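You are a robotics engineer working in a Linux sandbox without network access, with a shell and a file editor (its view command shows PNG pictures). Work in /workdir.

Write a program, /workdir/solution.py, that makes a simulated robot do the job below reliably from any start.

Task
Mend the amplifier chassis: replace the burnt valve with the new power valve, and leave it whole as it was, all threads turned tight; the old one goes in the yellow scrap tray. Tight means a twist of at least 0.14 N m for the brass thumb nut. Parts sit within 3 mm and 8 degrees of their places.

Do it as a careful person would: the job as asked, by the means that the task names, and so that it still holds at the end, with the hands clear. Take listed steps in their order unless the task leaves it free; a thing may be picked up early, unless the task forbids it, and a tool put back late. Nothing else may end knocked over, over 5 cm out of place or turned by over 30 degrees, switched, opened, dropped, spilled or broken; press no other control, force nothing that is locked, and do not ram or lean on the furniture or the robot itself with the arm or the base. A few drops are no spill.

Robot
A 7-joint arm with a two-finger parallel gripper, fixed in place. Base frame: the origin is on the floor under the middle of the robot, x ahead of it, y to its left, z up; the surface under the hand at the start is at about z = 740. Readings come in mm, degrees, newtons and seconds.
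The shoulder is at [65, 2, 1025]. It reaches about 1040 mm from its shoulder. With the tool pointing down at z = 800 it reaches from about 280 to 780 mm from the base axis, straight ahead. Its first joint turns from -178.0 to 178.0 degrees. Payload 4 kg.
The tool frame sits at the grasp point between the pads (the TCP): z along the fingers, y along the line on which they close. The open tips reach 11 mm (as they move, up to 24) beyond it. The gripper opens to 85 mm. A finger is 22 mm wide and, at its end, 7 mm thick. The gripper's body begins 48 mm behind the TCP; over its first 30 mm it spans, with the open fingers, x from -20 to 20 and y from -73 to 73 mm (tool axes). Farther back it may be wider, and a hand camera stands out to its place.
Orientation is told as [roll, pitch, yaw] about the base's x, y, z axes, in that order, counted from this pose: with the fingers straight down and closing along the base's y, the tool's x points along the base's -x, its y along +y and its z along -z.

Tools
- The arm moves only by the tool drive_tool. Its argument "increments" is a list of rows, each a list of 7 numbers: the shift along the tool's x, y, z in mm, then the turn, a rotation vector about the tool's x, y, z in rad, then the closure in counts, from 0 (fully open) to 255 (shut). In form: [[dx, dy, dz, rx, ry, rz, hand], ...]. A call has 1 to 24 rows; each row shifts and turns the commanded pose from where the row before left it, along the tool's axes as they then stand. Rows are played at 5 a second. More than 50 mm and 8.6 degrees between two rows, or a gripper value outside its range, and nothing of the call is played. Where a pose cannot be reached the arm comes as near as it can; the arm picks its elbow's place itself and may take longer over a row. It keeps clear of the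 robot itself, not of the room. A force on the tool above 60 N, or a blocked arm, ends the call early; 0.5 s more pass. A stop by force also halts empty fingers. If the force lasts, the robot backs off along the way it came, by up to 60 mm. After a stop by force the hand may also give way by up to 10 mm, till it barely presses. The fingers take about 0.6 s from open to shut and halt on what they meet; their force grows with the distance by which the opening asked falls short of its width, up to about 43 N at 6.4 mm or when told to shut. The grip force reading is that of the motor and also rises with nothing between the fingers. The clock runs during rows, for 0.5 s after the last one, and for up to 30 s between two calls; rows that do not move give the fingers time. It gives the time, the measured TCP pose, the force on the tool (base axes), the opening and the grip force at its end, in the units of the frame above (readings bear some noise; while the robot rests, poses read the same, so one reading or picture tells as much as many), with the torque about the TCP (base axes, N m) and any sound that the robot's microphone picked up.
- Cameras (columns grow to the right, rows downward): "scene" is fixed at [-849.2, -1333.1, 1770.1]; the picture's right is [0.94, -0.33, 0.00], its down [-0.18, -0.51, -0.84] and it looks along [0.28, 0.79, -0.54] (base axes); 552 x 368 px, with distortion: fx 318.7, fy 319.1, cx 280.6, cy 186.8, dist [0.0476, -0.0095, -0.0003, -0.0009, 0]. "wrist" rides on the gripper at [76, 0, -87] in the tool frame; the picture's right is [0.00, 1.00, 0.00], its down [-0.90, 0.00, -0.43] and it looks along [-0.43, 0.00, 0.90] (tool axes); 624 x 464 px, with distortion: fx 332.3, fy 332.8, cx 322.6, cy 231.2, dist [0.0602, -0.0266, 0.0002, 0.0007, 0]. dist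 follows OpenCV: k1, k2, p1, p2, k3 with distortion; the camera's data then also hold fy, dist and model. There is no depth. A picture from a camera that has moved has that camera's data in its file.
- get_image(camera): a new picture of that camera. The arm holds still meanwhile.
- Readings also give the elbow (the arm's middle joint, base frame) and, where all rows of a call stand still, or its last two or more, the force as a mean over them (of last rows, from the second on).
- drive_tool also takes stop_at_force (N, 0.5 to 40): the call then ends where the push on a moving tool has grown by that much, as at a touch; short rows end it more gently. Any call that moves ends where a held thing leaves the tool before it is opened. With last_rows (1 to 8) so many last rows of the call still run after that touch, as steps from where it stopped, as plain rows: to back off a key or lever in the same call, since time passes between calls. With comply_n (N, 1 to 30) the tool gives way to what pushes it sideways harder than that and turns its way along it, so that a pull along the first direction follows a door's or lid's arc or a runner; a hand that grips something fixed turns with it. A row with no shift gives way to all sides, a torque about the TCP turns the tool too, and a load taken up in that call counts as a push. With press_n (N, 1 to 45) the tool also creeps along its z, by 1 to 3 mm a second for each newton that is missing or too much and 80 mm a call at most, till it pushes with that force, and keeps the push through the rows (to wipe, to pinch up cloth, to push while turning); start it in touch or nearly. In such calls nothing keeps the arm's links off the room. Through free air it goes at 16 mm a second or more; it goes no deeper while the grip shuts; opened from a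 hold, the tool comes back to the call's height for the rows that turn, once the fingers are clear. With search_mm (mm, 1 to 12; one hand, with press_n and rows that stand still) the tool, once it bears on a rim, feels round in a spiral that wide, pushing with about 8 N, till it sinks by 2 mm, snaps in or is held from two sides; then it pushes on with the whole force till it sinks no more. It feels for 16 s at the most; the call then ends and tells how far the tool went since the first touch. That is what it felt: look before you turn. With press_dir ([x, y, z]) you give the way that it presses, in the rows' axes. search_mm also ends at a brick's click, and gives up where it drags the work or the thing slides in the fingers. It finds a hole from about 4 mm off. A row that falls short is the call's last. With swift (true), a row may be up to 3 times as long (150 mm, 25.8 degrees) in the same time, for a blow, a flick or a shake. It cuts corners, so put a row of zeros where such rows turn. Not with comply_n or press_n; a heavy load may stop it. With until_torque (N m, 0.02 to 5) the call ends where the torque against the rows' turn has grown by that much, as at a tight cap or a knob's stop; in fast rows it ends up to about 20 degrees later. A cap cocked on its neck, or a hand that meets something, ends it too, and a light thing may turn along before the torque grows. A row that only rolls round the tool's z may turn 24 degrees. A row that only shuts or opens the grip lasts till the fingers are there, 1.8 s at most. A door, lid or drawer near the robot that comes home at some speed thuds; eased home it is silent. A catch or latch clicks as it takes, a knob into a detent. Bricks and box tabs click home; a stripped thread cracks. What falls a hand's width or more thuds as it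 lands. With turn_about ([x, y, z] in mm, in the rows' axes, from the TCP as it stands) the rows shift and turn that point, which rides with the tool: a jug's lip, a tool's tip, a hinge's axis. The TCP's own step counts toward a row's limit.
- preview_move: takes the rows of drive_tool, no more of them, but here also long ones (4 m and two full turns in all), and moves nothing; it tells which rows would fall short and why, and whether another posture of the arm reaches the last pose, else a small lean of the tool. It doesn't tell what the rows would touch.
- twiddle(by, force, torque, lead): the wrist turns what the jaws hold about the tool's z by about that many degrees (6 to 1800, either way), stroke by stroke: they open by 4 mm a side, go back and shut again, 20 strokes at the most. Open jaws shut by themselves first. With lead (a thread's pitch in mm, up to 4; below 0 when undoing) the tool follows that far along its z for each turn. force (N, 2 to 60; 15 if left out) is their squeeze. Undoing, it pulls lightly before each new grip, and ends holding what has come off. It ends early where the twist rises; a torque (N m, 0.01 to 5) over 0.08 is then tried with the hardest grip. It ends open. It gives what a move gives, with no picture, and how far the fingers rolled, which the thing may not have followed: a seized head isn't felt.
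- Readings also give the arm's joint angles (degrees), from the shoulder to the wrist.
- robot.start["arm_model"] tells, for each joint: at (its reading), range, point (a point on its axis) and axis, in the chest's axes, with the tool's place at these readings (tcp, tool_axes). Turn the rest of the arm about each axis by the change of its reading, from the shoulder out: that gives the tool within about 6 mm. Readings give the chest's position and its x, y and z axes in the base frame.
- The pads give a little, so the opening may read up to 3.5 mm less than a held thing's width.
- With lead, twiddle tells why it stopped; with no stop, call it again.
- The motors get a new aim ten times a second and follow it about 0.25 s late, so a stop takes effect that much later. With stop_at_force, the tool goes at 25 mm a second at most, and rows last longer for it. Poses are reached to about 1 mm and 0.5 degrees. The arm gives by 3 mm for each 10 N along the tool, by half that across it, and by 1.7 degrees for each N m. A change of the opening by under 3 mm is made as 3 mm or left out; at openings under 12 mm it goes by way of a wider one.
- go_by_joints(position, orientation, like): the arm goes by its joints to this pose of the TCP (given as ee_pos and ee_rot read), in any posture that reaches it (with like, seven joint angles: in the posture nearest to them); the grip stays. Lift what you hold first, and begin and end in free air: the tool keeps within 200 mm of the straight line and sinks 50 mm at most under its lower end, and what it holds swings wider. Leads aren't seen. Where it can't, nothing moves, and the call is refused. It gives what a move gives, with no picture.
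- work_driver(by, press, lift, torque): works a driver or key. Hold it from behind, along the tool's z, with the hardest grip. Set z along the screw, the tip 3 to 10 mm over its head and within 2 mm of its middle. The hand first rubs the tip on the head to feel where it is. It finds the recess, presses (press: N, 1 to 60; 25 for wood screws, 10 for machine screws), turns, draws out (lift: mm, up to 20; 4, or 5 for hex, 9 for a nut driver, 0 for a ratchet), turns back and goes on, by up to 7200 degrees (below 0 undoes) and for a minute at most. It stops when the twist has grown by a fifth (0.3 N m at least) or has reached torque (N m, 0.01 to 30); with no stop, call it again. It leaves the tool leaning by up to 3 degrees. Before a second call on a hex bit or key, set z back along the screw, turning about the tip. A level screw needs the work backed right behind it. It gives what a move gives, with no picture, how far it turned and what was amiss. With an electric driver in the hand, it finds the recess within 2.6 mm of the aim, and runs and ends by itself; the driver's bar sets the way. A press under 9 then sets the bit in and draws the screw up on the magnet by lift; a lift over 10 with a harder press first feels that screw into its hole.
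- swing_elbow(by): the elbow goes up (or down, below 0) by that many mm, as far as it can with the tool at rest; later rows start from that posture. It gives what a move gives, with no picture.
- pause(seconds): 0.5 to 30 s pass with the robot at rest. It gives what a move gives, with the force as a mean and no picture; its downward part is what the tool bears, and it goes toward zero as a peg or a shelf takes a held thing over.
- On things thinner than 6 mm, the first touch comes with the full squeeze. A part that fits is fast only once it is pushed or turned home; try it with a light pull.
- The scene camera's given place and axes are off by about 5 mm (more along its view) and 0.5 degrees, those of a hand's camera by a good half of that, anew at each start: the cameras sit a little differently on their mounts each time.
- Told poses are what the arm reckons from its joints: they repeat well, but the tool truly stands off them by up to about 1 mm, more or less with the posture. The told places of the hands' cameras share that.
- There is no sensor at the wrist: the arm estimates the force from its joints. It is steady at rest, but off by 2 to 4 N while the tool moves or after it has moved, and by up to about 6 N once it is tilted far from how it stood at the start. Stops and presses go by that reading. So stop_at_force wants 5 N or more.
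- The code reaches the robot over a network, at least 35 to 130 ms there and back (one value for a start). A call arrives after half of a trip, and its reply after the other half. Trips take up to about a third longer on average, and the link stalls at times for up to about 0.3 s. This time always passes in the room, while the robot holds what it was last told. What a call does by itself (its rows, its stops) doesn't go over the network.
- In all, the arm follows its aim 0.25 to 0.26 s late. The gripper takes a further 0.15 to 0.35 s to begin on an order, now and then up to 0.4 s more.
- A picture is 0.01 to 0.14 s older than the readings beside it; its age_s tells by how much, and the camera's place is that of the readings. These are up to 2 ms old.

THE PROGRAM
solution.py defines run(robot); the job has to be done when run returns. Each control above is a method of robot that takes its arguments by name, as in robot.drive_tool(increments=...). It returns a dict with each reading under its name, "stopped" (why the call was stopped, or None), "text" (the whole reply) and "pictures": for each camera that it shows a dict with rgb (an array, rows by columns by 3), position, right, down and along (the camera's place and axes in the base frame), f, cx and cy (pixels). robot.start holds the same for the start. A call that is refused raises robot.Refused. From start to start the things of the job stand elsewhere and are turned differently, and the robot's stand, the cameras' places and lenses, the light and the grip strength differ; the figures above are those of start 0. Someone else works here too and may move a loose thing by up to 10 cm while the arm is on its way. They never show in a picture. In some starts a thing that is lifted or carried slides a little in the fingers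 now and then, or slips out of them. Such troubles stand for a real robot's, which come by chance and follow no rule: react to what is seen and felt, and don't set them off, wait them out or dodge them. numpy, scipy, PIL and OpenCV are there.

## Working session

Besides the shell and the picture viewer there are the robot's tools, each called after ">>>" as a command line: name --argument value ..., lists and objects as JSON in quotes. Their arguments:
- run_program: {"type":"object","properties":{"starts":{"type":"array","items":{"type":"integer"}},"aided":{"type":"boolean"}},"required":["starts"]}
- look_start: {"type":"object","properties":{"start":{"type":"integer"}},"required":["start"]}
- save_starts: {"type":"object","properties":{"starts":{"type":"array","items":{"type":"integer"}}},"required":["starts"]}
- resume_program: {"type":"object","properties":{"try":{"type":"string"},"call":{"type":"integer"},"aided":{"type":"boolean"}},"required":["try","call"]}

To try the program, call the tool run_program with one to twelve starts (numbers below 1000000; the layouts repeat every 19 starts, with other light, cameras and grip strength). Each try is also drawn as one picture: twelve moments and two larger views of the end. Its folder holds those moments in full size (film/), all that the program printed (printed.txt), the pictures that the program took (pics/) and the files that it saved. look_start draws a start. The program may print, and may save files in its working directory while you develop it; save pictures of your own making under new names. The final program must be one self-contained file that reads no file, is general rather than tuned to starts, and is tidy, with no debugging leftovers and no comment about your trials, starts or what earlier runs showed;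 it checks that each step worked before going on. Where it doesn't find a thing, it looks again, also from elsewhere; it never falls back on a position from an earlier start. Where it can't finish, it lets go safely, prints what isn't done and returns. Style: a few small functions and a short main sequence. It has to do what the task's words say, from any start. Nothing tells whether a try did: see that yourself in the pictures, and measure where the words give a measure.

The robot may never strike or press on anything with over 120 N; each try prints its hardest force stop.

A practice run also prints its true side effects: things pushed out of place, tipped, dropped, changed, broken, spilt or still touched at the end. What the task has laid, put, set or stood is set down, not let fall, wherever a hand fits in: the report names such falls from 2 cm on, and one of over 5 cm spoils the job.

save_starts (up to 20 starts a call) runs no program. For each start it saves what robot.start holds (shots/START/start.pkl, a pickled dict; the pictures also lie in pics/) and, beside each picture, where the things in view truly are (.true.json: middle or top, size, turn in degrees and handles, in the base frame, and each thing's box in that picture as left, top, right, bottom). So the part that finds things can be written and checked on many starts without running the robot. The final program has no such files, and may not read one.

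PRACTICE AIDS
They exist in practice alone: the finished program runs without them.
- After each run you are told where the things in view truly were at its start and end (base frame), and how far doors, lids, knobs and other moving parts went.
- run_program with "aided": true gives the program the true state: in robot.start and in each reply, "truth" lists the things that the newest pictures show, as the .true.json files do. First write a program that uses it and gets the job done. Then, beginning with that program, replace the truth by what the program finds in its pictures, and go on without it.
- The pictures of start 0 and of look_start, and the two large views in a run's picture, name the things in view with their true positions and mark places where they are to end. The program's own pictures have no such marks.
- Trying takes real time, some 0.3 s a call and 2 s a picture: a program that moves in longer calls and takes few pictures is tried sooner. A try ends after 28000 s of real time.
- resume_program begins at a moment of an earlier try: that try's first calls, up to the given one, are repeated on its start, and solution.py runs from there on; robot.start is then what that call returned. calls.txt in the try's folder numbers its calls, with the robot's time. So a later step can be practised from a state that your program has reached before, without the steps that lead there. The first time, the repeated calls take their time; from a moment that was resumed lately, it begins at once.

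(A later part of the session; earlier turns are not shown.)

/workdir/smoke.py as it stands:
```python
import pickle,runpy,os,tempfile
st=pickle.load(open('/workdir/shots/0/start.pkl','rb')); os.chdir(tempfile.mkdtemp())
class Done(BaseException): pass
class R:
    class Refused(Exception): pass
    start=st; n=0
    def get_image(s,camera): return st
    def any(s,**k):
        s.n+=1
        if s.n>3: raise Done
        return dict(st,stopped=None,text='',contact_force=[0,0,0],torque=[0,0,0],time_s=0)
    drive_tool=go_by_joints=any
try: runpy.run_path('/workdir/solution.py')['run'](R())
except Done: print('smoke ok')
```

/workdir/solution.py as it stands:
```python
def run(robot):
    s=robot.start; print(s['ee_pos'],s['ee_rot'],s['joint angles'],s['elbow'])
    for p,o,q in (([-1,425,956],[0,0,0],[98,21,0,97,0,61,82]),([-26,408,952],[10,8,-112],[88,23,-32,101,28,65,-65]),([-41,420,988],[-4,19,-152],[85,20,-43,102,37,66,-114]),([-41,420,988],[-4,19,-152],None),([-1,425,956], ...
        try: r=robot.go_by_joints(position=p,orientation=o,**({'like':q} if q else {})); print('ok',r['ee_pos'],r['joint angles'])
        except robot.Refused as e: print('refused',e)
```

```bash
cd /workdir && cat build.sh devtail.py edit.py mock.py lg.py vw.py ev.py t52.py; cat dev_drop.py
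```

```text
#!/bin/bash
# build.sh [extra files]  -> solution.py
cd /workdir; cat src/[0-9]*.py "$@" > solution.py; python3 -m py_compile solution.py && python3 smoke.py 2>&1 | tail -4


# ---- development logging
import pickle as _pk, sys as _sys, time as _time
np.set_printoptions(precision=2,suppress=True,linewidth=200)
_look=Arm.look; _note=Arm.note; _N=[0]; _T=[None]; _L=open('log.txt','w',buffering=1)
_W0=_time.time()
def log(*a): _L.write(' '.join(map(str,a))+'\n')
def _chain(n=4):
    f=_sys._getframe(2); out=[]
    while f and len(out)<n:
        if f.f_code.co_name not in ('<lambda>','run','_look2','_note2','_run_code','<module>','<listcomp>','attempt','main') and not f.f_code.co_name.startswith('_'): out.append(f.f_code.co_name)
        f=f.f_back
    return '<'.join(out)
def _look2(self,past_load=False):
    r=self.robot.get_image(camera='wrist'); pic=r['pictures']['wrist']; _T[0]=r.get('truth')
    tag=_chain()
    _pk.dump(dict(pic={k:v for k,v in pic.items()},tool=self.pose,w=self.width,mount=self.mount,truth=_T[0],tag=tag,bench=dict(self.bench),load=self.load,held=self.held),open(f'v{_N[0]:03d}.pkl','wb'))
    log(f'  [look {_N[0]}] {tag}'); _N[0]+=1
    b=[list(product(*zip(low,high))) for low,high in finger_boxes(self.width)]+(self.load_points() if past_load else [])
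    return View(pic,self.mount,[place(self.pose,p) for p in b])
def _note2(self,r):
    keys=('time_s','ee_pos','ee_rot','contact_force','torque','gripper_width','grip_force','joint angles','elbow','chest','joints allow','mean force')
    extra=' | '.join(l[:160] for l in r['text'].split('\n') if not l.startswith(keys))
    log('    t%.0f'%r['time_s'],'W%.0f'%(_time.time()-_W0),_chain(3),r['ee_pos'],r['ee_rot'],'F',r['contact_force'],'Tz',r['torque'][2],'w',r['gripper_width'],'q',np.int32(r['joint angles']).tolist(),extra)
    return _note(self,r)
Arm.look=_look2; Arm.note=_note2
def truth(name):
    return [t for t in (_T[0] or []) if name in t['name']]
def tr(name):
    for t in truth(name): log('      TRUE',t['name'],t.get('centre',t.get('top')),t.get('yaw'),t.get('tilt'))
def xyz(p): return None if p is None else '%.1f %.1f %.1f yaw %.1f z-axis %s'%(*p[:3,3],yaw_of(p),p[:3,2].round(3))
import builtins as _b
def print(*a): log('PRINT',*a); _b.print(*a)
_locate=locate
def locate(arm,name):
    _locate(arm,name); p=arm.bench[name]; log('LOCATED',name,'chassis',place(inv(arm.bench['chassis']),p[:3,3]).round(),'board',place(inv(arm.bench['board']),p[:3,3]).round(),'tilt %.0f'%tilt_of(p))
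def sub(p,a,b,n=1):
    p=F.get(p,p); s=open(p).read(); assert a in s,(p,a); open(p,'w').write(s.replace(a,b) if n==0 else s.replace(a,b,n))
def cut(p,a,b,new):
    p=F.get(p,p); s=open(p).read(); i=s.index(a); j=s.index(b,i) if b else len(s); open(p,'w').write(s[:i]+new+s[j:])
F=dict(B='src/10_base.py',R='src/20_hand.py',P='src/25_parts.py',V='src/30_view.py',A='src/40_arm.py',F='src/50_find.py',H='src/60_handle.py',J='src/70_job.py')
"""planning check without the simulator: mock.py LAYOUT[,stripe[,flip]] ..."""
import sys,time,json
from dev import *
exec(compile(''.join(open(f).read() for f in sorted(glob.glob('/workdir/src/[0-9]*.py'))),'solution.py','exec'))
W={}; OUT=[]
AX={1:-177,3:-5,6:120,8:-57,13:-1,16:5,17:-38}
def world(i,stripe=0,flipdome=0):
    t=things(i); b=true_board(i)
    if 'amplifier board' in t: c,y=t['amplifier board'][0]; b=flat(*c[:2],y)
    if i==6: b=flat(*place(flat(437,469,-47),(-200,-122,0))[:2],-47)
    b=raised(b,MAT); W.clear(); W['board']=b; W['block']=b@BLOCK_ON_BOARD
    c,y=t['red valve guard'][0]; W['chassis']=ch=flat(*c[:2],y,PLATE)
    c,y=t['yellow scrap tray inside'][0]; W['tray']=flat(*c[:2],y,770)
    c,y=t['spare'][0]
    W['new valve']=flat(*W['block'][:2,3],y,BLOCK_TOP) if c[2]>780 else flat(*c[:2],AX.get(i,y+85+190*flipdome),765.1)@LYING@turn('z',stripe)
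    W['guard']=ch@shift(z=GUARD_TOP-PLATE); W['burnt valve']=ch@shift(28,0,5); W['good valve']=ch@shift(-28,0,5)
    for n,x in STUDS.items(): W[n]=ch@shift(x,0,NUT_TOP-PLATE)
class Robot:
    class Refused(Exception): pass
    def __init__(s,i):
        st=pickle.load(open(f'shots/{i}/start.pkl','rb')); s.start=st; s.cmd=tool_of(st['ee_pos'],st['ee_rot']); s.w=85.3; s.q=np.array(st['joint angles']); s.t=0; s.n=0; s.shut=21
    def reply(s,stopped=None,**k):
        s.n+=1
        return dict(ee_pos=s.cmd[:3,3].tolist(),ee_rot=Rotation.from_matrix((s.cmd@DOWN)[:3,:3]).as_euler('xyz',degrees=True),gripper_width=s.w,stopped=stopped,text='snap',**{'joint angles':s.q,'fingers rolled':10},**k)
    def drive_tool(s,increments,stop_at_force=None,**o):
        assert len(increments)<=24; json.dumps([increments,o])
        for r in increments:
            assert norm(r[:3])<=50 and (np.degrees(norm(r[3:6]))<=8.6 or (norm(r[:5])<1e-9 and np.degrees(abs(r[5]))<=24)) and 0<=r[6]<=255,r
            new=s.cmd@twist(np.r_[r[:3],np.degrees(r[3:6])])
            qs=joint_angles([new],np.arange(-60,61,10))[:,0]; ok=np.all((qs>JOINT_LOW)&(qs<JOINT_HIGH),axis=1)
            if not ok.any(): print('   SHORT',new[:3,3],sys._getframe(2).f_code.co_name,sys._getframe(3).f_code.co_name); return s.reply('fell short')
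            d=np.where(ok,np.abs(np.nan_to_num(qs)-s.q).max(1),1e9)
            if d.min()>60: print('   JUMP',s.q,qs[d.argmin()],sys._getframe(2).f_code.co_name,sys._getframe(3).f_code.co_name)
            s.q=qs[d.argmin()]; s.cmd=new; s.t+=.2
            s.w=85.3*(1-r[6]/255) if r[6]<255 else s.shut
        s.t+=.5
        if stop_at_force==7 and ARM.load:
            s.cmd=raised(s.cmd,5 if sys._getframe(2).f_code.co_name=='put_down' else 3); return s.reply('touch')
        return s.reply()
    def go_by_joints(s,position,orientation,like):
        json.dumps([position,orientation,like])
        s.cmd=tool_of(position,orientation); s.t+=np.abs(s.q-like).max()/20+.5; s.q=np.array(like); return s.reply()
    def twiddle(s,by,**o):
        json.dumps([by,o]); s.t+=25; s.w=21 if by<0 else 31
        return s.reply('it has come off' if by<0 else 'the torque')
class V:
    def __init__(s,arm): s.camera=arm.pose@CAMERA
Arm.look=lambda self,past_load=False:V(self)
_hold,_rel,_reach,_lift=Arm.hold,Arm.release,reach_for,lift
HELD=[None]; DROP={}
def hold(self,name,pose):
    if self.load is None: HELD[0]=inv(self.pose)@(W[name] if 'valve' in name else pose)
    _hold(self,name,pose)
def settled(n,p):
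    """how a part that is let go comes to rest"""
    k=kind_of(n)
    if k=='valve' and (is_upright(p) or p[2,3]>800): return p
    if k=='valve':
        a=bearing(p[:2,2]); c=place(p,(0,0,31)); q=flat(*c[:2],a,765.1+4*(norm(c[:2]-W['tray'][:2,3])<50))@LYING; roll=bearing((inv(q)@p)[:2,0]); return q@turn('z',roll)
    if k=='nut':
        t=tilt_of(p); t=0 if t<36 else 47 if t<62 else 90 if t<142 else 180
        return ARM.bench.rest(n,shift(*place(p,(0,0,-6.5)))@turn('z',bearing(p[:2,2]) if t%180 else yaw_of(p))@turn('y',t)@shift(z=6.5),lowest(n,p)+5) if not ARM.bench.is_mounted(n) else p
    if ARM.bench.is_mounted(n): return p
    t=tilt_of(p); q=flat(*place(p,(0,0,-8.5))[:2],yaw_of(p),800)
    roll=0 if t<65 else 180 if t>120 else 90*np.sign(p[2,1])
    return ARM.bench.rest(n,q@turn('x',roll)@shift(z=8.5),755)
def rel(self):
    n=self.load; pose=self.pose@HELD[0]; tool=self.pose
    p=place(inv(W['board']),self.carried[:3,3]); OUT.append(f'put {n.split()[0]}({p[0]:.0f},{p[1]:.0f})t{180-tilt_of(tool):.0f}'+(f' askew{askew(n,pose):.0f}' if askew(n,pose)>8 and not is_upright(pose)|('valve' not in n) or 'valve' not in n and askew(n,pose)>8 else ''))
    _rel(self); W[n]=settled(n,pose)
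def reach_for(arm,name,grasps):
    _reach(arm,name,grasps); g=inv(arm.bench[name])@arm.pose
    arm.robot.shut=np.ptp(place(inv(g),POINTS[kind_of(name)])[:,1])-1.5
    if 'valve' in name or askew(name,arm.bench[name])>5: OUT.append(f'take {name.split()[0]} lean{180-tilt_of(g):.0f} tilt{180-tilt_of(arm.pose):.0f} z{place(g,(0,0,15))[2]:.0f}')
def lift(arm):
    _lift(arm); n=arm.load
    if n in DROP and DROP[n][0]==0:
        W[n]=DROP.pop(n)[1]; arm.load=None; arm.bench[n]=W[n]; OUT.append('DROP '+n); raise Failed('dropped')
    if n in DROP: DROP[n][0]-=1
Arm.hold,Arm.release=hold,rel
def find(arm,kind,guess):
    arm.view_of(guess[:3,3],kind.distance); return W[kind.name]
def find_lying(arm,name):
    p=W[name]; arm.view_of((p@inv(USUAL[kind_of(name)]))[:3,3],PARTS[name].distance)
    if askew(name,p)>5: arm.view_of(p[:3,3],PARTS[name].distance,30)
    if 'valve' in name: return p@turn('z',77)
    return p
def sight(view,name,pose):
    if name=='new valve' and is_upright(pose) and not is_upright(W[name]): raise Failed('x')
    return pose
def with_stripe(view,valve):
    v=ARM.pose@HELD[0] if ARM.load else W['new valve']
    return valve@turn('z',bearing((inv(valve)@v)[:2,0])) if abs(wrap(bearing(place(inv(v),view.camera[:3,3]))+90))<65 else None
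Kind.search=lambda self,view,guess,half:iter([(1,guess)])
Kind.sight=lambda self,view,guess,half:guess
def fit_pose(views,outline,guesses,*a):
    if sys._getframe(1).f_code.co_name=='find_in_socket': n=sys._getframe(1).f_locals['name']; return W[n],1.*is_upright(W[n])
    return guesses[0],1
def survey(arm):
    b=arm.bench; arm.view_of(W['board'][:3,3],560)
    for n in ('board','chassis'): b[n]=W[n]
    b['guard']=W['guard']; find(arm,CHASSIS,b['chassis'])
    near=min(map(b.seat,STUDS),key=lambda p:norm(p[:2,3]))
    for side,height in ((60,140),(60,55),(-60,55),(-120,110)): arm.travel(shift(*near[:3,3])@shift(z=height)@hand(outward(near)+side))
    b.update(W); b['new valve']=b['block']
def tell_valves_apart(arm): arm.view_of(arm.bench.on_chassis(0,GUARD_TOP)[:3,3],200)
_init=Arm.__init__
def init(self,*a):
    global ARM
    _init(self,*a); ARM=self
Arm.__init__=init
if __name__=='__main__':
  for a in sys.argv[1:]:
    i,stripe,fl=(list(map(int,a.split(',')))+[0,0])[:3]
    world(i,stripe,fl); r=Robot(i); OUT.clear(); t0=time.time()
    run(r)
    print(a,f'sim {r.t:.0f} calls {r.n} cpu {time.time()-t0:.0f}',' | '.join(OUT if len(OUT)<18 else OUT[:9]+OUT[-1:]),flush=True)
import sys,re
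run=sys.argv[1]; a=float(sys.argv[2]) if len(sys.argv)>2 else 0; b=float(sys.argv[3]) if len(sys.argv)>3 else 1e9
pat=sys.argv[4] if len(sys.argv)>4 else ''
t=0
for l in open(f'runs/{run}/log.txt'):
    m=re.match(r'\s+t(\d+) W(\d+) (\S+) \[(.*?)\] \[(.*?)\] F \[(.*?)\] Tz (\S+) w (\S+) q \[(.*?)\] ?(.*)',l)
    if m:
        t=int(m[1])
        f=lambda s,d=0:','.join(('%.'+str(d)+'f')%float(x) for x in s.split(','))
        F=max(abs(float(x)) for x in m[6].split(','))
        s=f"{t} {'<'.join(m[3].split('<')[:2])} {f(m[4],1)} r{f(m[5])} "+(f"F{f(m[6])} " if F>4.5 else '')+f"w{m[8]} q{f(m[9])} {m[10][:110]}"
    else: s=l.rstrip()[:150]
    if a<=t<=b and re.search(pat,s): print(s)
import sys
from ev import *
# usage: vw.py cols scale RUN:idx ...
cols=int(sys.argv[1]); sc=float(sys.argv[2]); ims=[]
for a in sys.argv[3:]:
    run,idx=a.split(':')
    for i in idx.split(','):
        v=load(run,int(i)); im=cv2.resize(np.uint8(v.raw)[...,::-1],None,fx=sc,fy=sc,interpolation=cv2.INTER_AREA); cv2.putText(im,f'{run[9:]}:{i}',(5,18),0,.6,(0,255,255),2); ims.append(im)
sheet(ims,cols)
import sys,time
from dev import *
def views(pat,runs='0*'):
    import re
    for f in sorted(glob.glob(f'/workdir/runs/{runs}/v[0-9][0-9][0-9].pkl')):
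        d=pickle.load(open(f,'rb'))
        if 'bench' in d and re.search(pat,d['tag']):
            v=View(d['pic'],d['mount'],d['tool'],d['w'],[place(d['tool']@d['held'],POINTS[kind_of(d['load'])])] if d['load'] and d['tag'].startswith('view_of') else ()); v.raw=d['pic']['rgb']; v.truth=d['truth'] or []; v.d=d; v.id=f.split('/')[-2]+':'+f[-7:-4]
            yield v
def tr(v,name,near=None):
    t=[t for t in v.truth if t['name']==name]
    if near is not None: t.sort(key=lambda t:norm(np.array(t.get('centre') or t.get('top'))[:2]-near[:2]))
    return t[0] if t else None
def true_chassis(v):
    t=tr(v,'amplifier chassis')
    return None if t is None else flat(*t['centre'][:2],t['yaw'],PLATE)@shift(0,-22.3)
from ev import *
ims=[]
for v in views('find_tray|lay_in_tray$|^lay_in_tray|find<lay_in','023_start158'):
    if int(v.id[-3:]) not in (26,29,30,31): continue
    g=v.d['bench']['tray']
    for s,p in islice(TRAY.matches(v,g,180),4):
        p,q=fit_pose([v],TRAY.outline,[p],TRAY.leeway); print(v.id,'%.2f %.2f'%(s,q),p[:3,3],yaw_of(p).round())
    ims.append(draw(v,[place(g,TRAY.outline(0).mean(1))],sc=.75,crop=(0,0,624,464),raw=False))
sheet(ims,2)


# ---- experiment: drop things on their way and record how they land
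import random as _rnd
FUSE=[None]
class Dropped(Exception): pass
_move,_bj=Arm.move,Arm.by_joints
def _let_fall(self,rows):
    name=self.load; pose=self.carried; self.load=None
    self.note(self.robot.drive_tool(increments=rows))
    self.aim=self.pose; FUSE[0]=None; self.bench[name]=fallen(name,self.pose@self.held)
    log('DROP',name,'from',place(inv(self.bench['chassis']),(self.pose@self.held)[:3,3]).round())
    self.grip(0)
    raise Dropped(name)
def _move2(self,pose,step=35,**o):
    if not self.load or FUSE[0] is None: return _move(self,pose,step,**o)
    way=steps_between(self.aim,pose,step); rows=[]
    for k,(a,b) in enumerate(zip(way,way[1:])):
        FUSE[0]-=max(gap(a@self.held,b@self.held)[0],gap(a,b)[1])
        if FUSE[0]<=0 and k<20:
            self.opening0=self.opening
            rows=[self.row(inv(c)@d) for c,d in zip(way[:k],way[1:k+1])]; self.opening=self.width+9
            rows+=[self.row(inv(c)@d) for c,d in zip(way[k:k+2],way[k+1:k+3])]+[self.row()]*2
            _let_fall(self,rows)
    return _move(self,pose,step,**o)
def _bj2(self,pose,q,splits=2):
    if not self.load or FUSE[0] is None or splits==0: return _bj(self,pose,q,splits)
    far=max(gap(self.carried,pose@self.held)[0],gap(self.pose,pose)[1])
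    if FUSE[0]<far:
        qq=self.joints+(q-self.joints)*max(FUSE[0],0)/far; FUSE[0]=None
        _bj(self,tool_pose(qq),qq); self.opening=self.width+9; _let_fall(self,[self.row()]*3)
    FUSE[0]-=far
    return _bj(self,pose,q,splits)
Arm.move,Arm.by_joints=_move2,_bj2
TN={'nut':'brass thumb nut','guard':'red valve guard','new valve':'power valve','burnt valve':'burnt valve'}
def true_of(arm,name):
    ts=[t for t in _T[0] or [] if t['name']==TN.get(name,TN.get(kind_of(name)))]
    others=[p for n,p in arm.bench.items() if n!=name and kind_of(n)==kind_of(name) and 'burnt' not in n and 'burnt' not in name]
    ts=[t for t in ts if all(norm(np.array(t['centre'])[:2]-p[:2,3])>9 for p in others)]
    return min(ts,key=lambda t:norm(np.array(t['centre'])[:2]-arm.bench[name][:2,3])) if ts else None
def record(arm,name):
    arm.grip(40); last=arm.bench.pop(name)
    arm.move(raised(arm.pose,30))
    for k,(target,dist) in enumerate(((last[:3,3],400),(arm.bench['board'][:3,3],560))):
        arm.bench.pop(name,None); arm.view_of(target,dist); arm.bench[name]=last; t=true_of(arm,name)
        if t: break
    if t is None: log('LANDED',name,'not seen'); return None
    c=np.array(t['centre'],float)
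    log('LANDED',name,'chassis',place(inv(arm.bench['chassis']),c).round(),'board',place(inv(arm.bench['board']),c).round(),'tilt',t['tilt'],'z',t['foot_top_z'],'yaw',t['yaw'],'view',_N[0])
    arm.bench[name]=fallen(name,flat(*c[:2],t['yaw'])); arm.bench[name][2,3]+=c[2]-(MAT+{'nut':6.5,'guard':8.5,'valve':15}[kind_of(name)])
    d={'nut':180,'guard':280,'valve':220}[kind_of(name)]
    with suppress(Failed):
        arm.view_of(c,d); arm.view_of(c,d,30)
    return t
def carry_and_drop(arm,name,places):
    target=min(places,key=lambda o:o[0])[1]; c=arm.carried
    L=max(0,CLEAR_HEIGHT+15-c[2,3])+norm(c[:2,3]-target[:2,3])+max(0,CLEAR_HEIGHT+15-target[2,3]-30)
    FUSE[0]=_rnd.uniform(0,L)
    try:
        hover(arm,places,30); FUSE[0]=0; arm.move(raised(arm.aim,-4))
    except Dropped: return record(arm,name)
    finally: FUSE[0]=None
def drag_test(arm,name):
    b=arm.bench; find_loose(arm,name); t0=true_of(arm,name); thing=b[name]; arm.grip(0)
    top=place(thing,(0,0,40))+(0,0,14) if kind_of(name)=='valve' else thing[:3,3]
    across=bearing(thing[:2,2])+90 if kind_of(name)=='valve' else yaw_of(thing)+90
    opts=[]
    for a in (0,180,45,135,225,315):
        d=40*np.array([np.cos(np.radians(across+a)),np.sin(np.radians(across+a)),0])
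        room=clearance(shift(*d)@thing,POINTS[kind_of(name)],b.solids(name)[1:])
        if room<3 or place(inv(b['board']),top+d)[1]<-110: continue
        for y in (0,180):
            p=shift(*top)@shift(z=24.4)@hand(across+y)
            opts.append((a%180/20,[raised(p,20),p,shift(*d)@p]))
    poses=arm.choose(opts,2,name)
    if poses is None: return log('DRAG none')
    arm.travel(*poses); arm.move(raised(poses[1],-4),2,stop_at_force=6)
    d=poses[2][:3,3]-poses[1][:3,3]; f=_rnd.choice((5,10))
    arm.move(shift(*d)@arm.pose,4,press_n=f); arm.aim=arm.pose
    arm.move(raised(arm.pose,30),10); arm.view_of(top+d,220); t1=true_of(arm,name)
    log('DRAG',name,'N',f,'asked',d.round(),'got',t1 and np.array(t1['centre'])-t0['centre'],t1 and (t0['yaw'],t1['yaw'],t1['tilt']))
    b[name]=shift(*d)@thing
def _spin(self,sense):
    roll,lead=turn("z",sense*SWING/10),shift(z=sense*PITCH*SWING/360)
    self.note(self.robot.drive_tool(increments=[self.row(step,0) for step in [np.eye(4)]+[roll]*10])) if False else None
    r=self.robot.drive_tool(increments=[self.row(step,0) for step in [np.eye(4)]+[roll]*10]); log('   SPIN torque',r['torque'],r['contact_force'],r['gripper_width'],r['grip_force'],r['ee_rot'])
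    self.aim=self.aim@lead
    self.note(self.robot.drive_tool(increments=[self.row(step) for step in [np.eye(4),lead]+[inv(roll)]*10]))
Arm.spin=_spin
def spots(arm,kind):
    return [(c,laid(arm,s) if kind=='valve' else s) for c,s in free_spots(arm,kind)]
def flat_on_mat(t,kind): return t and t['foot_top_z'][0]<752 and t['foot_top_z'][0]>748 and (t['tilt']<5 if kind!='valve' else abs(t['tilt']-90)<5)
def run(robot):
    _rnd.seed(str(robot.start['ee_pos'])+str(robot.start['pictures']['wrist']['f']))
    arm=Arm(robot,Bench()); b=arm.bench; attempt(arm,survey); find_spare(arm); find_loose(arm,'tray')
    def guarded(f,*a):
        try: f(*a)
        except Failed as e:
            log('FAILED',f.__name__,a,e); FUSE[0]=None
            if arm.load:
                with suppress(Failed): park(arm)
    def nut(name):
        reach_for(arm,name,[(0,nut_grasp(b[name],60))])
        while b[name][2,3]<NUT_TOP+THREAD-PITCH:
            arm.spin(-1); b[name]=raised(b[name],PITCH*SWING/360)
        arm.look(); log('NUT after spins',true_of(arm,name))
        if not any("come off" in arm.twiddle(-720) for _ in range(7)): raise Failed('stuck')
        arm.opening=0; arm.hold(name,arm.pose@inv(shift(z=NUT_HEIGHT)@DOWN)); lift(arm)
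        t=carry_and_drop(arm,name,spots(arm,'nut'))
        for k in range(2):
            if not flat_on_mat(t,'nut'): return
            find_loose(arm,name); take(arm,name,[(0,nut_grasp(b[name],side)) for side in range(-180,180,15)])
            stud=b.on_chassis(STUDS[name],NUT_TOP+THREAD)
            t=carry_and_drop(arm,name,[(0,flat(*stud[:2,3],yaw_of(hand(outward(stud)-60)@arm.held),stud[2,3]))])
        if flat_on_mat(t,'nut') and name=='left nut': drag_test(arm,name)
    def guard():
        take(arm,'guard',guard_grasps(b)); t=carry_and_drop(arm,'guard',spots(arm,'guard'))
        for k in range(3):
            if not flat_on_mat(t,'guard'): return
            if k==0: drag_test(arm,'guard')
            find_loose(arm,'guard'); take(arm,'guard',guard_grasps(b))
            t=carry_and_drop(arm,'guard',[(0,b.on_chassis(0,GUARD_TOP))])
    def burnt():
        take(arm,"burnt valve",[(abs(side)/60+(45-lean)/5,valve_grasp(along,side,lean,15)) for side in range(-180,180,10) for lean in (25,35,45) for along in (52,56)])
        t=carry_and_drop(arm,'burnt valve',list(tray_places(arm)))
        if flat_on_mat(t,'valve'): drag_test(arm,'burnt valve')
    def new():
        take(arm,'new valve',ready_spare(arm)); carry_and_drop(arm,'new valve',[(0,b.socket())])
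    for name in STUDS: guarded(nut,name)
    guarded(guard); guarded(burnt); guarded(new)
    arm.go_up()
```

```bash
cd /workdir && ./build.sh devtail.py; cat dev.py | head -80; sed -n 1,110p runs/023_start162/log.txt | grep -v '^    t' | cut -c1-150
```

```text
Trouble: the arm fell short of its pose.
smoke ok
import pickle,glob
exec(''.join(open(f).read() for f in sorted(glob.glob('/workdir/src/[0-9]*.py'))))
_View=View
def View(pic,mount,tool,w,extra=()):
    v=_View(pic,mount,[place(tool,list(product(*zip(a,b)))) for a,b in finger_boxes(w)]+list(extra)); v.tool=tool; return v
np.set_printoptions(precision=2,suppress=True,linewidth=160)
def tool_of(p,r):
    T=shift(*p); T[:3,:3]=Rotation.from_euler('xyz',r,degrees=True).as_matrix(); return T@DOWN
def old(run,i,mount=np.zeros(6),w=85.3):
    p,r,pic,tr=pickle.load(open(f'/workdir/runs/{run}/v{i:02d}.pkl','rb'))
    v=View(pic,mount,tool_of(p,r),w); v.raw=pic['rgb']; return v
def draw(v,curves,sc=3,crop=None,col=(0,255,0),raw=True,pad=25,size=None):
    px=[v.pixels(c) for c in curves]
    im=np.uint8(v.raw if raw else np.nan_to_num(v.rgb,nan=255))[...,::-1]
    if crop is None:
        a=np.vstack(px); crop=(*np.maximum(a.min(0)-pad,0).astype(int),*np.minimum(a.max(0)+pad,(624,464)).astype(int))
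    x0,y0,x1,y1=crop
    if x1<=x0 or y1<=y0: x0,y0,x1,y1=0,0,624,464
    if size: sc=size/max(x1-x0,y1-y0)
    im=cv2.resize(im[y0:y1,x0:x1],None,fx=sc,fy=sc,interpolation=cv2.INTER_CUBIC)
    for p in px:
        for q in ((p-(x0,y0)+.5)*sc-.5): cv2.circle(im,(int(q[0]*8),int(q[1]*8)),8,col,-1,cv2.LINE_AA,3)
    return im
def sheet(ims,cols,out='/workdir/pics/a.png'):
    h=max(i.shape[0] for i in ims);w=max(i.shape[1] for i in ims)
    W=np.zeros((h*((len(ims)+cols-1)//cols),w*cols,3),np.uint8)
    for k,i in enumerate(ims): W[k//cols*h:k//cols*h+i.shape[0],k%cols*w:k%cols*w+i.shape[1]]=i
    cv2.imwrite(out,W)
from truths import things
def shot(i):
    s=pickle.load(open(f'/workdir/shots/{i}/start.pkl','rb')); pic=s['pictures']['wrist']
    v=View(pic,np.zeros(6),tool_of(s['ee_pos'],s['ee_rot']),s['gripper_width']); v.raw=pic['rgb']; return v
def true_board(i):
    tr,y=things(i%19)['yellow scrap tray inside'][0]
    return flat(*tr[:2],y)@shift(-222,75)
def load(run,i,mount=None):
    d=pickle.load(open(glob.glob(f'/workdir/runs/{run}*')[0]+f'/v{i:03d}.pkl','rb')) if '_' not in run else pickle.load(open(f'/workdir/runs/{run}/v{i:03d}.pkl','rb'))
    v=View(d['pic'],d['mount'] if mount is None else mount,d['tool'],d['w']); v.raw=d['pic']['rgb']; v.truth=d['truth']; v.tag=d['tag']; v.w=d['w']; return v
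def nviews(run): return len(glob.glob(f'/workdir/runs/{run}/v[0-9][0-9][0-9].pkl'))
def plot(x,ys,w=450,h=200,ymax=255,xr=None):
    im=np.full((h,w,3),255,np.uint8); xr=xr or (x.min(),x.max())
    ys=np.asarray(ys).reshape(len(x),-1)
    for k in range(ys.shape[1]):
        ok=np.isfinite(ys[:,k]); cv2.polylines(im,[np.int32(np.c_[(x[ok]-xr[0])/(xr[1]-xr[0])*w,h-ys[ok,k]/ymax*h])],False,[(0,0,255),(0,160,0),(255,0,0),(0,0,0)][k%4])
    return im
  [look 0] find_board<survey
  [look 1] view_of<find_board<survey
  [look 2] view_of<lookouts<find<survey
  [look 3] view_of<calibrate<survey
  [look 4] calibrate<survey
  [look 5] calibrate<survey
  [look 6] calibrate<survey
  [look 7] calibrate<survey
  [look 8] view_of<find_in_block<locate<locate
  [look 9] view_of<lookouts<find_lying<locate
  [look 10] view_of<lookouts<find_lying<locate
  [look 11] view_of<lookouts<find_lying<locate
  [look 12] view_of<find_lying<locate<locate
  [look 13] view_of<find_lying<locate<locate
  [look 14] view_of<lookouts<find_lying<locate
  [look 15] view_of<find_lying<locate<locate
  [look 16] view_of<examine<find_lying<locate
  [look 17] view_of<find_lying<locate<locate
  [look 18] view_of<examine<find_lying<locate
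  [look 19] view_of<find_lying<locate<locate
  [look 20] view_of<examine<find_lying<locate
  [look 21] view_of<lookouts<find_lying<locate
  [look 22] view_of<lookouts<find_lying<locate
  [look 23] view_of<find_lying<locate<locate
  [look 24] view_of<examine<find_lying<locate
  [look 25] view_of<find_lying<locate<locate
  [look 26] view_of<examine<find_lying<locate
  [look 27] view_of<find_lying<locate<locate
  [look 28] view_of<examine<find_lying<locate
  [look 29] view_of<lookouts<find_lying<locate
  [look 30] view_of<lookouts<find_lying<locate
  [look 31] view_of<find_lying<locate<locate
  [look 32] view_of<examine<find_lying<locate
  [look 33] view_of<lookouts<find_lying<locate
  [look 34] view_of<find_lying<locate<locate
  [look 35] view_of<examine<find_lying<locate
  [look 36] view_of<find_lying<locate<locate
  [look 37] view_of<examine<find_lying<locate
  [look 38] view_of<find_lying<locate<locate
  [look 39] view_of<examine<find_lying<locate
  [look 40] view_of<lookouts<find_lying<locate
  [look 41] view_of<find_lying<locate<locate
  [look 42] view_of<find_lying<locate<locate
  [look 43] view_of<examine<find_lying<locate
  [look 44] view_of<find_lying<locate<locate
  [look 45] view_of<examine<find_lying<locate
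PRINT Trouble: the new valve was not found.
  [look 46] view_of<lookouts<find<find_chassis
  [look 47] view_of<find_in_block<locate<locate
LOCATED new valve chassis [ 210. -153.  -38.] board [206.  55.  16.] tilt 0
```

```bash
cd /workdir && grep -n "PRINT" runs/023_start162/log.txt; sed -n 205,275p runs/023_start162/log.txt | cut -c1-330
```

```text
104:PRINT Trouble: the new valve was not found.
267:PRINT Trouble: the new valve does not go into its socket.
430:PRINT The amplifier is mended.
    t656 W973 move<travel<hover [678.7, -57.0, 819.8] [-0.3, 35.1, 115.1] F [0.3, 1.8, -0.2] Tz 0.21 w 28.0 q [14, 50, 7, 83, 42, 44, -105] 
    t659 W976 move<put_down<lay_in_tray [679.0, -57.6, 788.6] [-0.2, 35.2, 115.1] F [-1.4, -0.1, 1.2] Tz 0.38 w 28.0 q [15, 53, 7, 83, 44, 42, -109] stopped in row 9: the force on the tool changed by as much as was asked; the commanded pose now lies on the row's line, as far along as the tool got
    t660 W978 grip<release<put_down [678.9, -57.5, 788.1] [-0.2, 35.2, 115.1] F [-0.3, 0.0, -1.4] Tz 0.32 w 36.8 q [15, 53, 7, 83, 44, 41, -109] 
    t662 W979 move<draw_back<release [665.1, -28.5, 833.5] [-0.2, 35.2, 115.1] F [0.9, -0.6, -0.8] Tz 0.08 w 36.8 q [17, 48, 6, 84, 41, 47, -107] 
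    t664 W981 move<travel<view_of [679.6, -37.6, 963.7] [-0.2, 17.3, 104.8] F [-0.3, 0.4, 0.0] Tz 0.15 w 36.8 q [3, 43, -3, 59, 20, 75, -85] 
  [look 63] view_of<lookouts<find<find_tray
    t666 W984 move<travel<view_of [679.0, -36.1, 887.3] [-0.2, 17.4, 104.7] F [0.1, 1.1, -0.5] Tz 0.38 w 36.8 q [3, 47, -4, 66, 22, 64, -90] 
  [look 64] view_of<lookouts<find_lying<locate
LOCATED burnt valve chassis [ 117. -276.  -35.] board [245. -94.  20.] tilt 92
    t674 W997 move<go_up<travel [679.1, -36.6, 957.7] [-0.2, 17.3, 104.8] F [0.0, -1.0, -0.8] Tz 0.19 w 36.8 q [3, 44, -4, 59, 20, 74, -86] 
    t678 W999 by_joints<swing<travel [739.2, 19.4, 958.5] [0.0, -22.4, 14.8] F [-2.2, 0.6, -0.3] Tz 0.08 w 36.8 q [6, 39, 14, 70, -20, 51, -151] 
    t680 W1001 move<travel<view_of [738.9, 19.2, 913.0] [0.0, -22.5, 14.9] F [-1.2, -0.4, 0.8] Tz 0.1 w 36.8 q [6, 42, 13, 74, -22, 44, -149] 
  [look 65] view_of<find_in_block<locate<locate
LOCATED new valve chassis [ 210. -153.  -38.] board [206.  55.  16.] tilt 0
    t681 W1003 grip<plan_grasp<ready_spare [739.1, 19.2, 912.6] [0.0, -22.4, 14.9] F [-1.2, 0.0, 0.2] Tz 0.1 w 36.8 q [6, 42, 13, 74, -22, 44, -149] 
    t682 W1003 grip<plan_grasp<reach_for [739.1, 19.2, 912.6] [0.0, -22.4, 14.9] F [-1.3, -0.1, 0.3] Tz 0.11 w 36.8 q [6, 42, 13, 74, -22, 44, -149] 
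    t684 W1005 move<travel<reach_for [749.8, -3.4, 869.7] [-0.1, -35.0, 46.8] F [-2.1, -0.7, -0.5] Tz -0.08 w 36.8 q [-19, 50, -12, 73, -30, 42, -99] 
  [look 66] reach_for<take<fit_spare
    t685 W1007 move<settle<reach_for [756.4, 3.7, 856.5] [0.0, -35.0, 46.6] F [-2.4, -0.8, 0.2] Tz 0.01 w 36.8 q [-18, 52, -12, 72, -30, 40, -99] 
    t686 W1008 by_joints<settle<reach_for [755.6, 4.9, 856.3] [0.0, -35.0, 46.6] F [-2.0, -1.7, -1.2] Tz 0.05 w 36.8 q [-18, 52, -12, 73, -30, 40, -99] 
  [look 67] reach_for<take<fit_spare
    t688 W1011 move<reach_for<take [771.5, 20.7, 824.2] [0.0, -34.9, 46.6] F [-1.6, -0.3, 0.3] Tz 0.04 w 36.8 q [-16, 56, -12, 70, -31, 38, -99] 
    t690 W1012 grip<take<fit_spare [771.5, 20.7, 824.4] [0.0, -35.0, 46.6] F [-1.2, -0.2, 1.2] Tz 0.07 w 28.0 q [-16, 56, -12, 70, -31, 38, -99] 
    t692 W1015 move<lift<take [771.2, 20.4, 849.3] [0.0, -34.9, 46.6] F [-1.7, -0.2, -1.2] Tz -0.02 w 28.0 q [-16, 54, -11, 70, -31, 40, -101] 
    t693 W1017 move<go_up<travel [770.8, 20.2, 1003.8] [0.1, -34.8, 46.6] F [-1.6, -0.2, -0.8] Tz -0.09 w 28.0 q [-13, 44, -6, 58, -28, 59, -113] 
    t695 W1020 move<travel<hover [577.1, 147.1, 1004.8] [-0.2, -35.0, 97.4] F [-1.9, -0.6, 0.8] Tz -0.06 w 27.6 q [-14, 37, -19, 74, -23, 74, -77] 
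    t697 W1021 move<travel<hover [577.8, 146.2, 912.6] [0.0, -35.1, 97.3] F [-1.6, -1.1, 0.4] Tz -0.04 w 27.6 q [-15, 43, -20, 81, -23, 63, -71] 
  [look 68] check_load<check_stripe<plug_in<fit_spare
    t698 W1025 move<settle<touch_down [579.8, 149.4, 885.1] [-0.1, -34.1, 106.8] F [-1.2, -2.2, 4.0] Tz -0.17 w 27.6 q [-12, 48, -20, 75, -19, 67, -66] 
    t699 W1027 by_joints<settle<touch_down [579.8, 149.5, 885.2] [-0.1, -34.1, 106.7] F [-0.2, -2.1, 4.3] Tz -0.16 w 27.6 q [-12, 48, -20, 76, -19, 67, -66] 
    t700 W1029 move<touch_down<plug_in [578.6, 148.7, 884.7] [-0.1, -34.0, 106.6] F [-4.0, -3.9, 2.1] Tz -0.15 w 27.6 q [-12, 48, -20, 76, -19, 67, -66] stopped in row 3: the force on the tool changed by as much as was asked; the commanded pose now lies on the row's line, as far along as the tool got
    t702 W1032 move<plug_in<fit_spare [579.6, 149.5, 907.4] [0.0, -34.0, 106.5] F [-2.0, -0.3, 0.4] Tz -0.17 w 27.6 q [-12, 47, -20, 74, -19, 69, -68] 
  [look 69] check_load<check_stripe<plug_in<fit_spare
    t703 W1036 move<settle<touch_down [580.2, 152.6, 887.9] [-0.3, -33.7, 107.0] F [-2.5, -2.5, 9.9] Tz 0.0 w 27.6 q [-12, 48, -20, 75, -19, 67, -67] 
    t704 W1037 by_joints<settle<touch_down [578.9, 150.8, 885.6] [-0.5, -33.6, 106.9] F [-0.3, -3.3, 5.3] Tz 0.19 w 27.6 q [-12, 48, -20, 76, -19, 66, -66] 
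    t705 W1040 move<touch_down<plug_in [578.9, 150.4, 885.6] [-0.6, -33.6, 107.0] F [-0.9, -1.9, 1.1] Tz 0.01 w 27.6 q [-12, 48, -20, 76, -19, 66, -66] stopped in row 2: the force on the tool changed by as much as was asked; the commanded pose now lies on the row's line, as far along as the tool got
    t707 W1043 move<plug_in<fit_spare [578.2, 152.1, 907.2] [0.1, -33.5, 106.6] F [-0.9, -0.9, 0.4] Tz -0.05 w 27.6 q [-11, 46, -20, 75, -19, 69, -68] 
  [look 70] check_load<check_stripe<plug_in<fit_spare
    t709 W1049 move<settle<touch_down [579.3, 151.4, 887.2] [-0.1, -33.4, 107.0] F [-2.5, -2.4, 7.3] Tz 0.06 w 27.6 q [-11, 48, -19, 75, -19, 67, -66] 
    t710 W1051 by_joints<settle<touch_down [579.9, 150.2, 885.4] [-0.6, -33.4, 107.2] F [-2.0, -4.5, 4.6] Tz 0.06 w 27.6 q [-12, 48, -19, 76, -19, 66, -66] 
    t711 W1053 move<touch_down<plug_in [580.0, 149.4, 885.0] [-0.5, -33.3, 106.8] F [-2.7, -3.7, 1.7] Tz -0.06 w 27.6 q [-12, 48, -19, 76, -19, 66, -66] stopped in row 2: the force on the tool changed by as much as was asked; the commanded pose now lies on the row's line, as far along as the tool got
    t713 W1056 move<plug_in<fit_spare [579.6, 150.7, 907.2] [0.4, -33.6, 106.5] F [-0.9, -2.5, -0.9] Tz -0.22 w 27.6 q [-11, 46, -19, 74, -19, 70, -68] 
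  [look 71] check_load<check_stripe<plug_in<fit_spare
    t714 W1060 move<settle<touch_down [577.4, 151.3, 886.4] [0.0, -33.6, 107.1] F [-3.1, -2.8, 7.7] Tz -0.09 w 27.6 q [-11, 48, -19, 76, -19, 67, -66] 
    t715 W1063 by_joints<settle<touch_down [577.6, 151.2, 886.1] [-0.4, -33.5, 107.3] F [-3.1, -0.3, 6.7] Tz -0.18 w 27.6 q [-11, 48, -19, 76, -19, 67, -66] 
    t717 W1065 move<touch_down<plug_in [577.7, 150.9, 885.8] [-0.9, -33.4, 107.5] F [-3.2, -1.9, 4.1] Tz -0.18 w 27.6 q [-11, 47, -19, 77, -19, 66, -65] stopped in row 3: the force on the tool changed by as much as was asked; the commanded pose now lies on the row's line, as far along as the tool got
    t718 W1068 move<plug_in<fit_spare [577.2, 151.4, 906.9] [0.2, -33.0, 106.9] F [-1.4, -0.6, -0.8] Tz -0.03 w 27.6 q [-11, 46, -19, 75, -19, 69, -68] 
  [look 72] check_load<check_stripe<plug_in<fit_spare
    t720 W1072 move<settle<touch_down [579.2, 149.0, 885.7] [0.7, -33.4, 106.6] F [-1.4, -3.4, 5.7] Tz 0.03 w 27.6 q [-11, 48, -18, 75, -19, 68, -66] 
    t721 W1074 by_joints<settle<touch_down [579.5, 148.8, 885.4] [0.0, -33.5, 107.3] F [-2.7, -1.0, 2.9] Tz -0.05 w 27.6 q [-11, 48, -19, 75, -19, 67, -66] 
    t722 W1076 move<touch_down<plug_in [579.2, 148.6, 885.2] [-0.2, -33.6, 107.3] F [-0.5, -3.2, 1.2] Tz -0.01 w 27.6 q [-11, 48, -19, 75, -19, 67, -65] stopped in row 3: the force on the tool changed by as much as was asked; the commanded pose now lies on the row's line, as far along as the tool got
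    t724 W1079 move<plug_in<fit_spare [579.0, 149.5, 907.2] [-0.2, -33.6, 107.3] F [-1.8, -1.9, -0.6] Tz -0.17 w 27.6 q [-11, 46, -19, 74, -20, 70, -67] 
  [look 73] check_load<check_stripe<plug_in<fit_spare
    t725 W1083 move<settle<touch_down [578.8, 149.7, 886.3] [-0.2, -33.4, 109.5] F [-1.8, -5.3, 6.3] Tz -0.13 w 27.6 q [-11, 48, -18, 74, -19, 69, -65] 
    t726 W1084 by_joints<settle<touch_down [579.1, 149.5, 885.9] [-0.9, -33.4, 110.3] F [-2.9, -3.4, 7.2] Tz -0.05 w 27.6 q [-11, 48, -19, 74, -19, 69, -64] 
    t728 W1087 move<touch_down<plug_in [579.0, 149.2, 885.8] [-0.8, -33.7, 110.3] F [-2.6, -3.4, 3.9] Tz -0.03 w 27.6 q [-11, 49, -19, 74, -19, 69, -64] stopped in row 5: the force on the tool changed by as much as was asked; the commanded pose now lies on the row's line, as far along as the tool got
    t729 W1091 move<plug_in<fit_spare [579.5, 150.9, 906.2] [-0.1, -33.5, 110.2] F [-3.1, -0.4, -0.1] Tz -0.24 w 27.6 q [-10, 47, -18, 72, -19, 72, -65] 
  [look 74] check_load<check_stripe<plug_in<fit_spare
    t731 W1094 move<settle<touch_down [578.9, 150.7, 885.1] [0.3, -33.6, 104.0] F [-1.6, -2.7, 6.1] Tz -0.06 w 27.6 q [-11, 47, -18, 77, -21, 65, -67] 
    t732 W1096 by_joints<settle<touch_down [578.8, 150.2, 884.7] [0.2, -33.7, 104.0] F [-2.0, -0.5, 1.9] Tz -0.01 w 27.6 q [-11, 47, -18, 77, -21, 65, -67] 
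    t733 W1098 move<touch_down<plug_in [579.4, 149.4, 883.9] [-0.4, -33.8, 104.3] F [-2.1, -1.2, 0.7] Tz -0.09 w 27.6 q [-11, 47, -18, 78, -21, 64, -66] stopped in row 3: the force on the tool changed by as much as was asked; the commanded pose now lies on the row's line, as far along as the tool got
    t735 W1100 move<plug_in<fit_spare [579.1, 150.7, 908.3] [-0.1, -33.8, 104.4] F [-0.7, -2.3, -1.8] Tz -0.23 w 27.6 q [-11, 45, -18, 76, -21, 68, -68] 
PRINT Trouble: the new valve does not go into its socket.
    t737 W1103 move<go_up<travel [579.0, 152.0, 1004.8] [0.5, -33.9, 104.5] F [-0.8, -0.9, -0.2] Tz -0.09 w 27.6 q [-10, 40, -17, 67, -22, 81, -74] 
    t740 W1107 by_joints<swing<travel [504.4, 164.3, 1029.0] [0.0, 17.4, 164.7] F [0.4, 0.6, -1.5] Tz 0.05 w 27.6 q [27, 14, 0, 95, 14, 57, -49] 
  [look 75] view_of<lookouts<find<find_chassis
    t747 W1120 by_joints<swing<travel [777.1, 24.7, 1004.7] [0.2, -33.9, 69.9] F [-1.3, -0.9, -0.2] Tz 0.08 w 27.6 q [-12, 58, -2, 28, -31, 87, -99] 
    t749 W1122 move<travel<hover [776.4, 25.0, 869.2] [0.1, -33.9, 70.0] F [-1.4, -0.6, -0.6] Tz -0.03 w 27.2 q [-12, 62, -1, 45, -34, 70, -87] 
  [look 76] check_load<check_stripe<stand_in_block<put_by
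    t754 W1133 move<travel<hover [775.7, 22.6, 870.3] [0.0, -34.9, 72.4] F [-1.3, -0.3, 0.7] Tz -0.06 w 27.2 q [-13, 63, -2, 43, -34, 73, -85] 
  [look 77] check_load<stand_in_block<put_by
```

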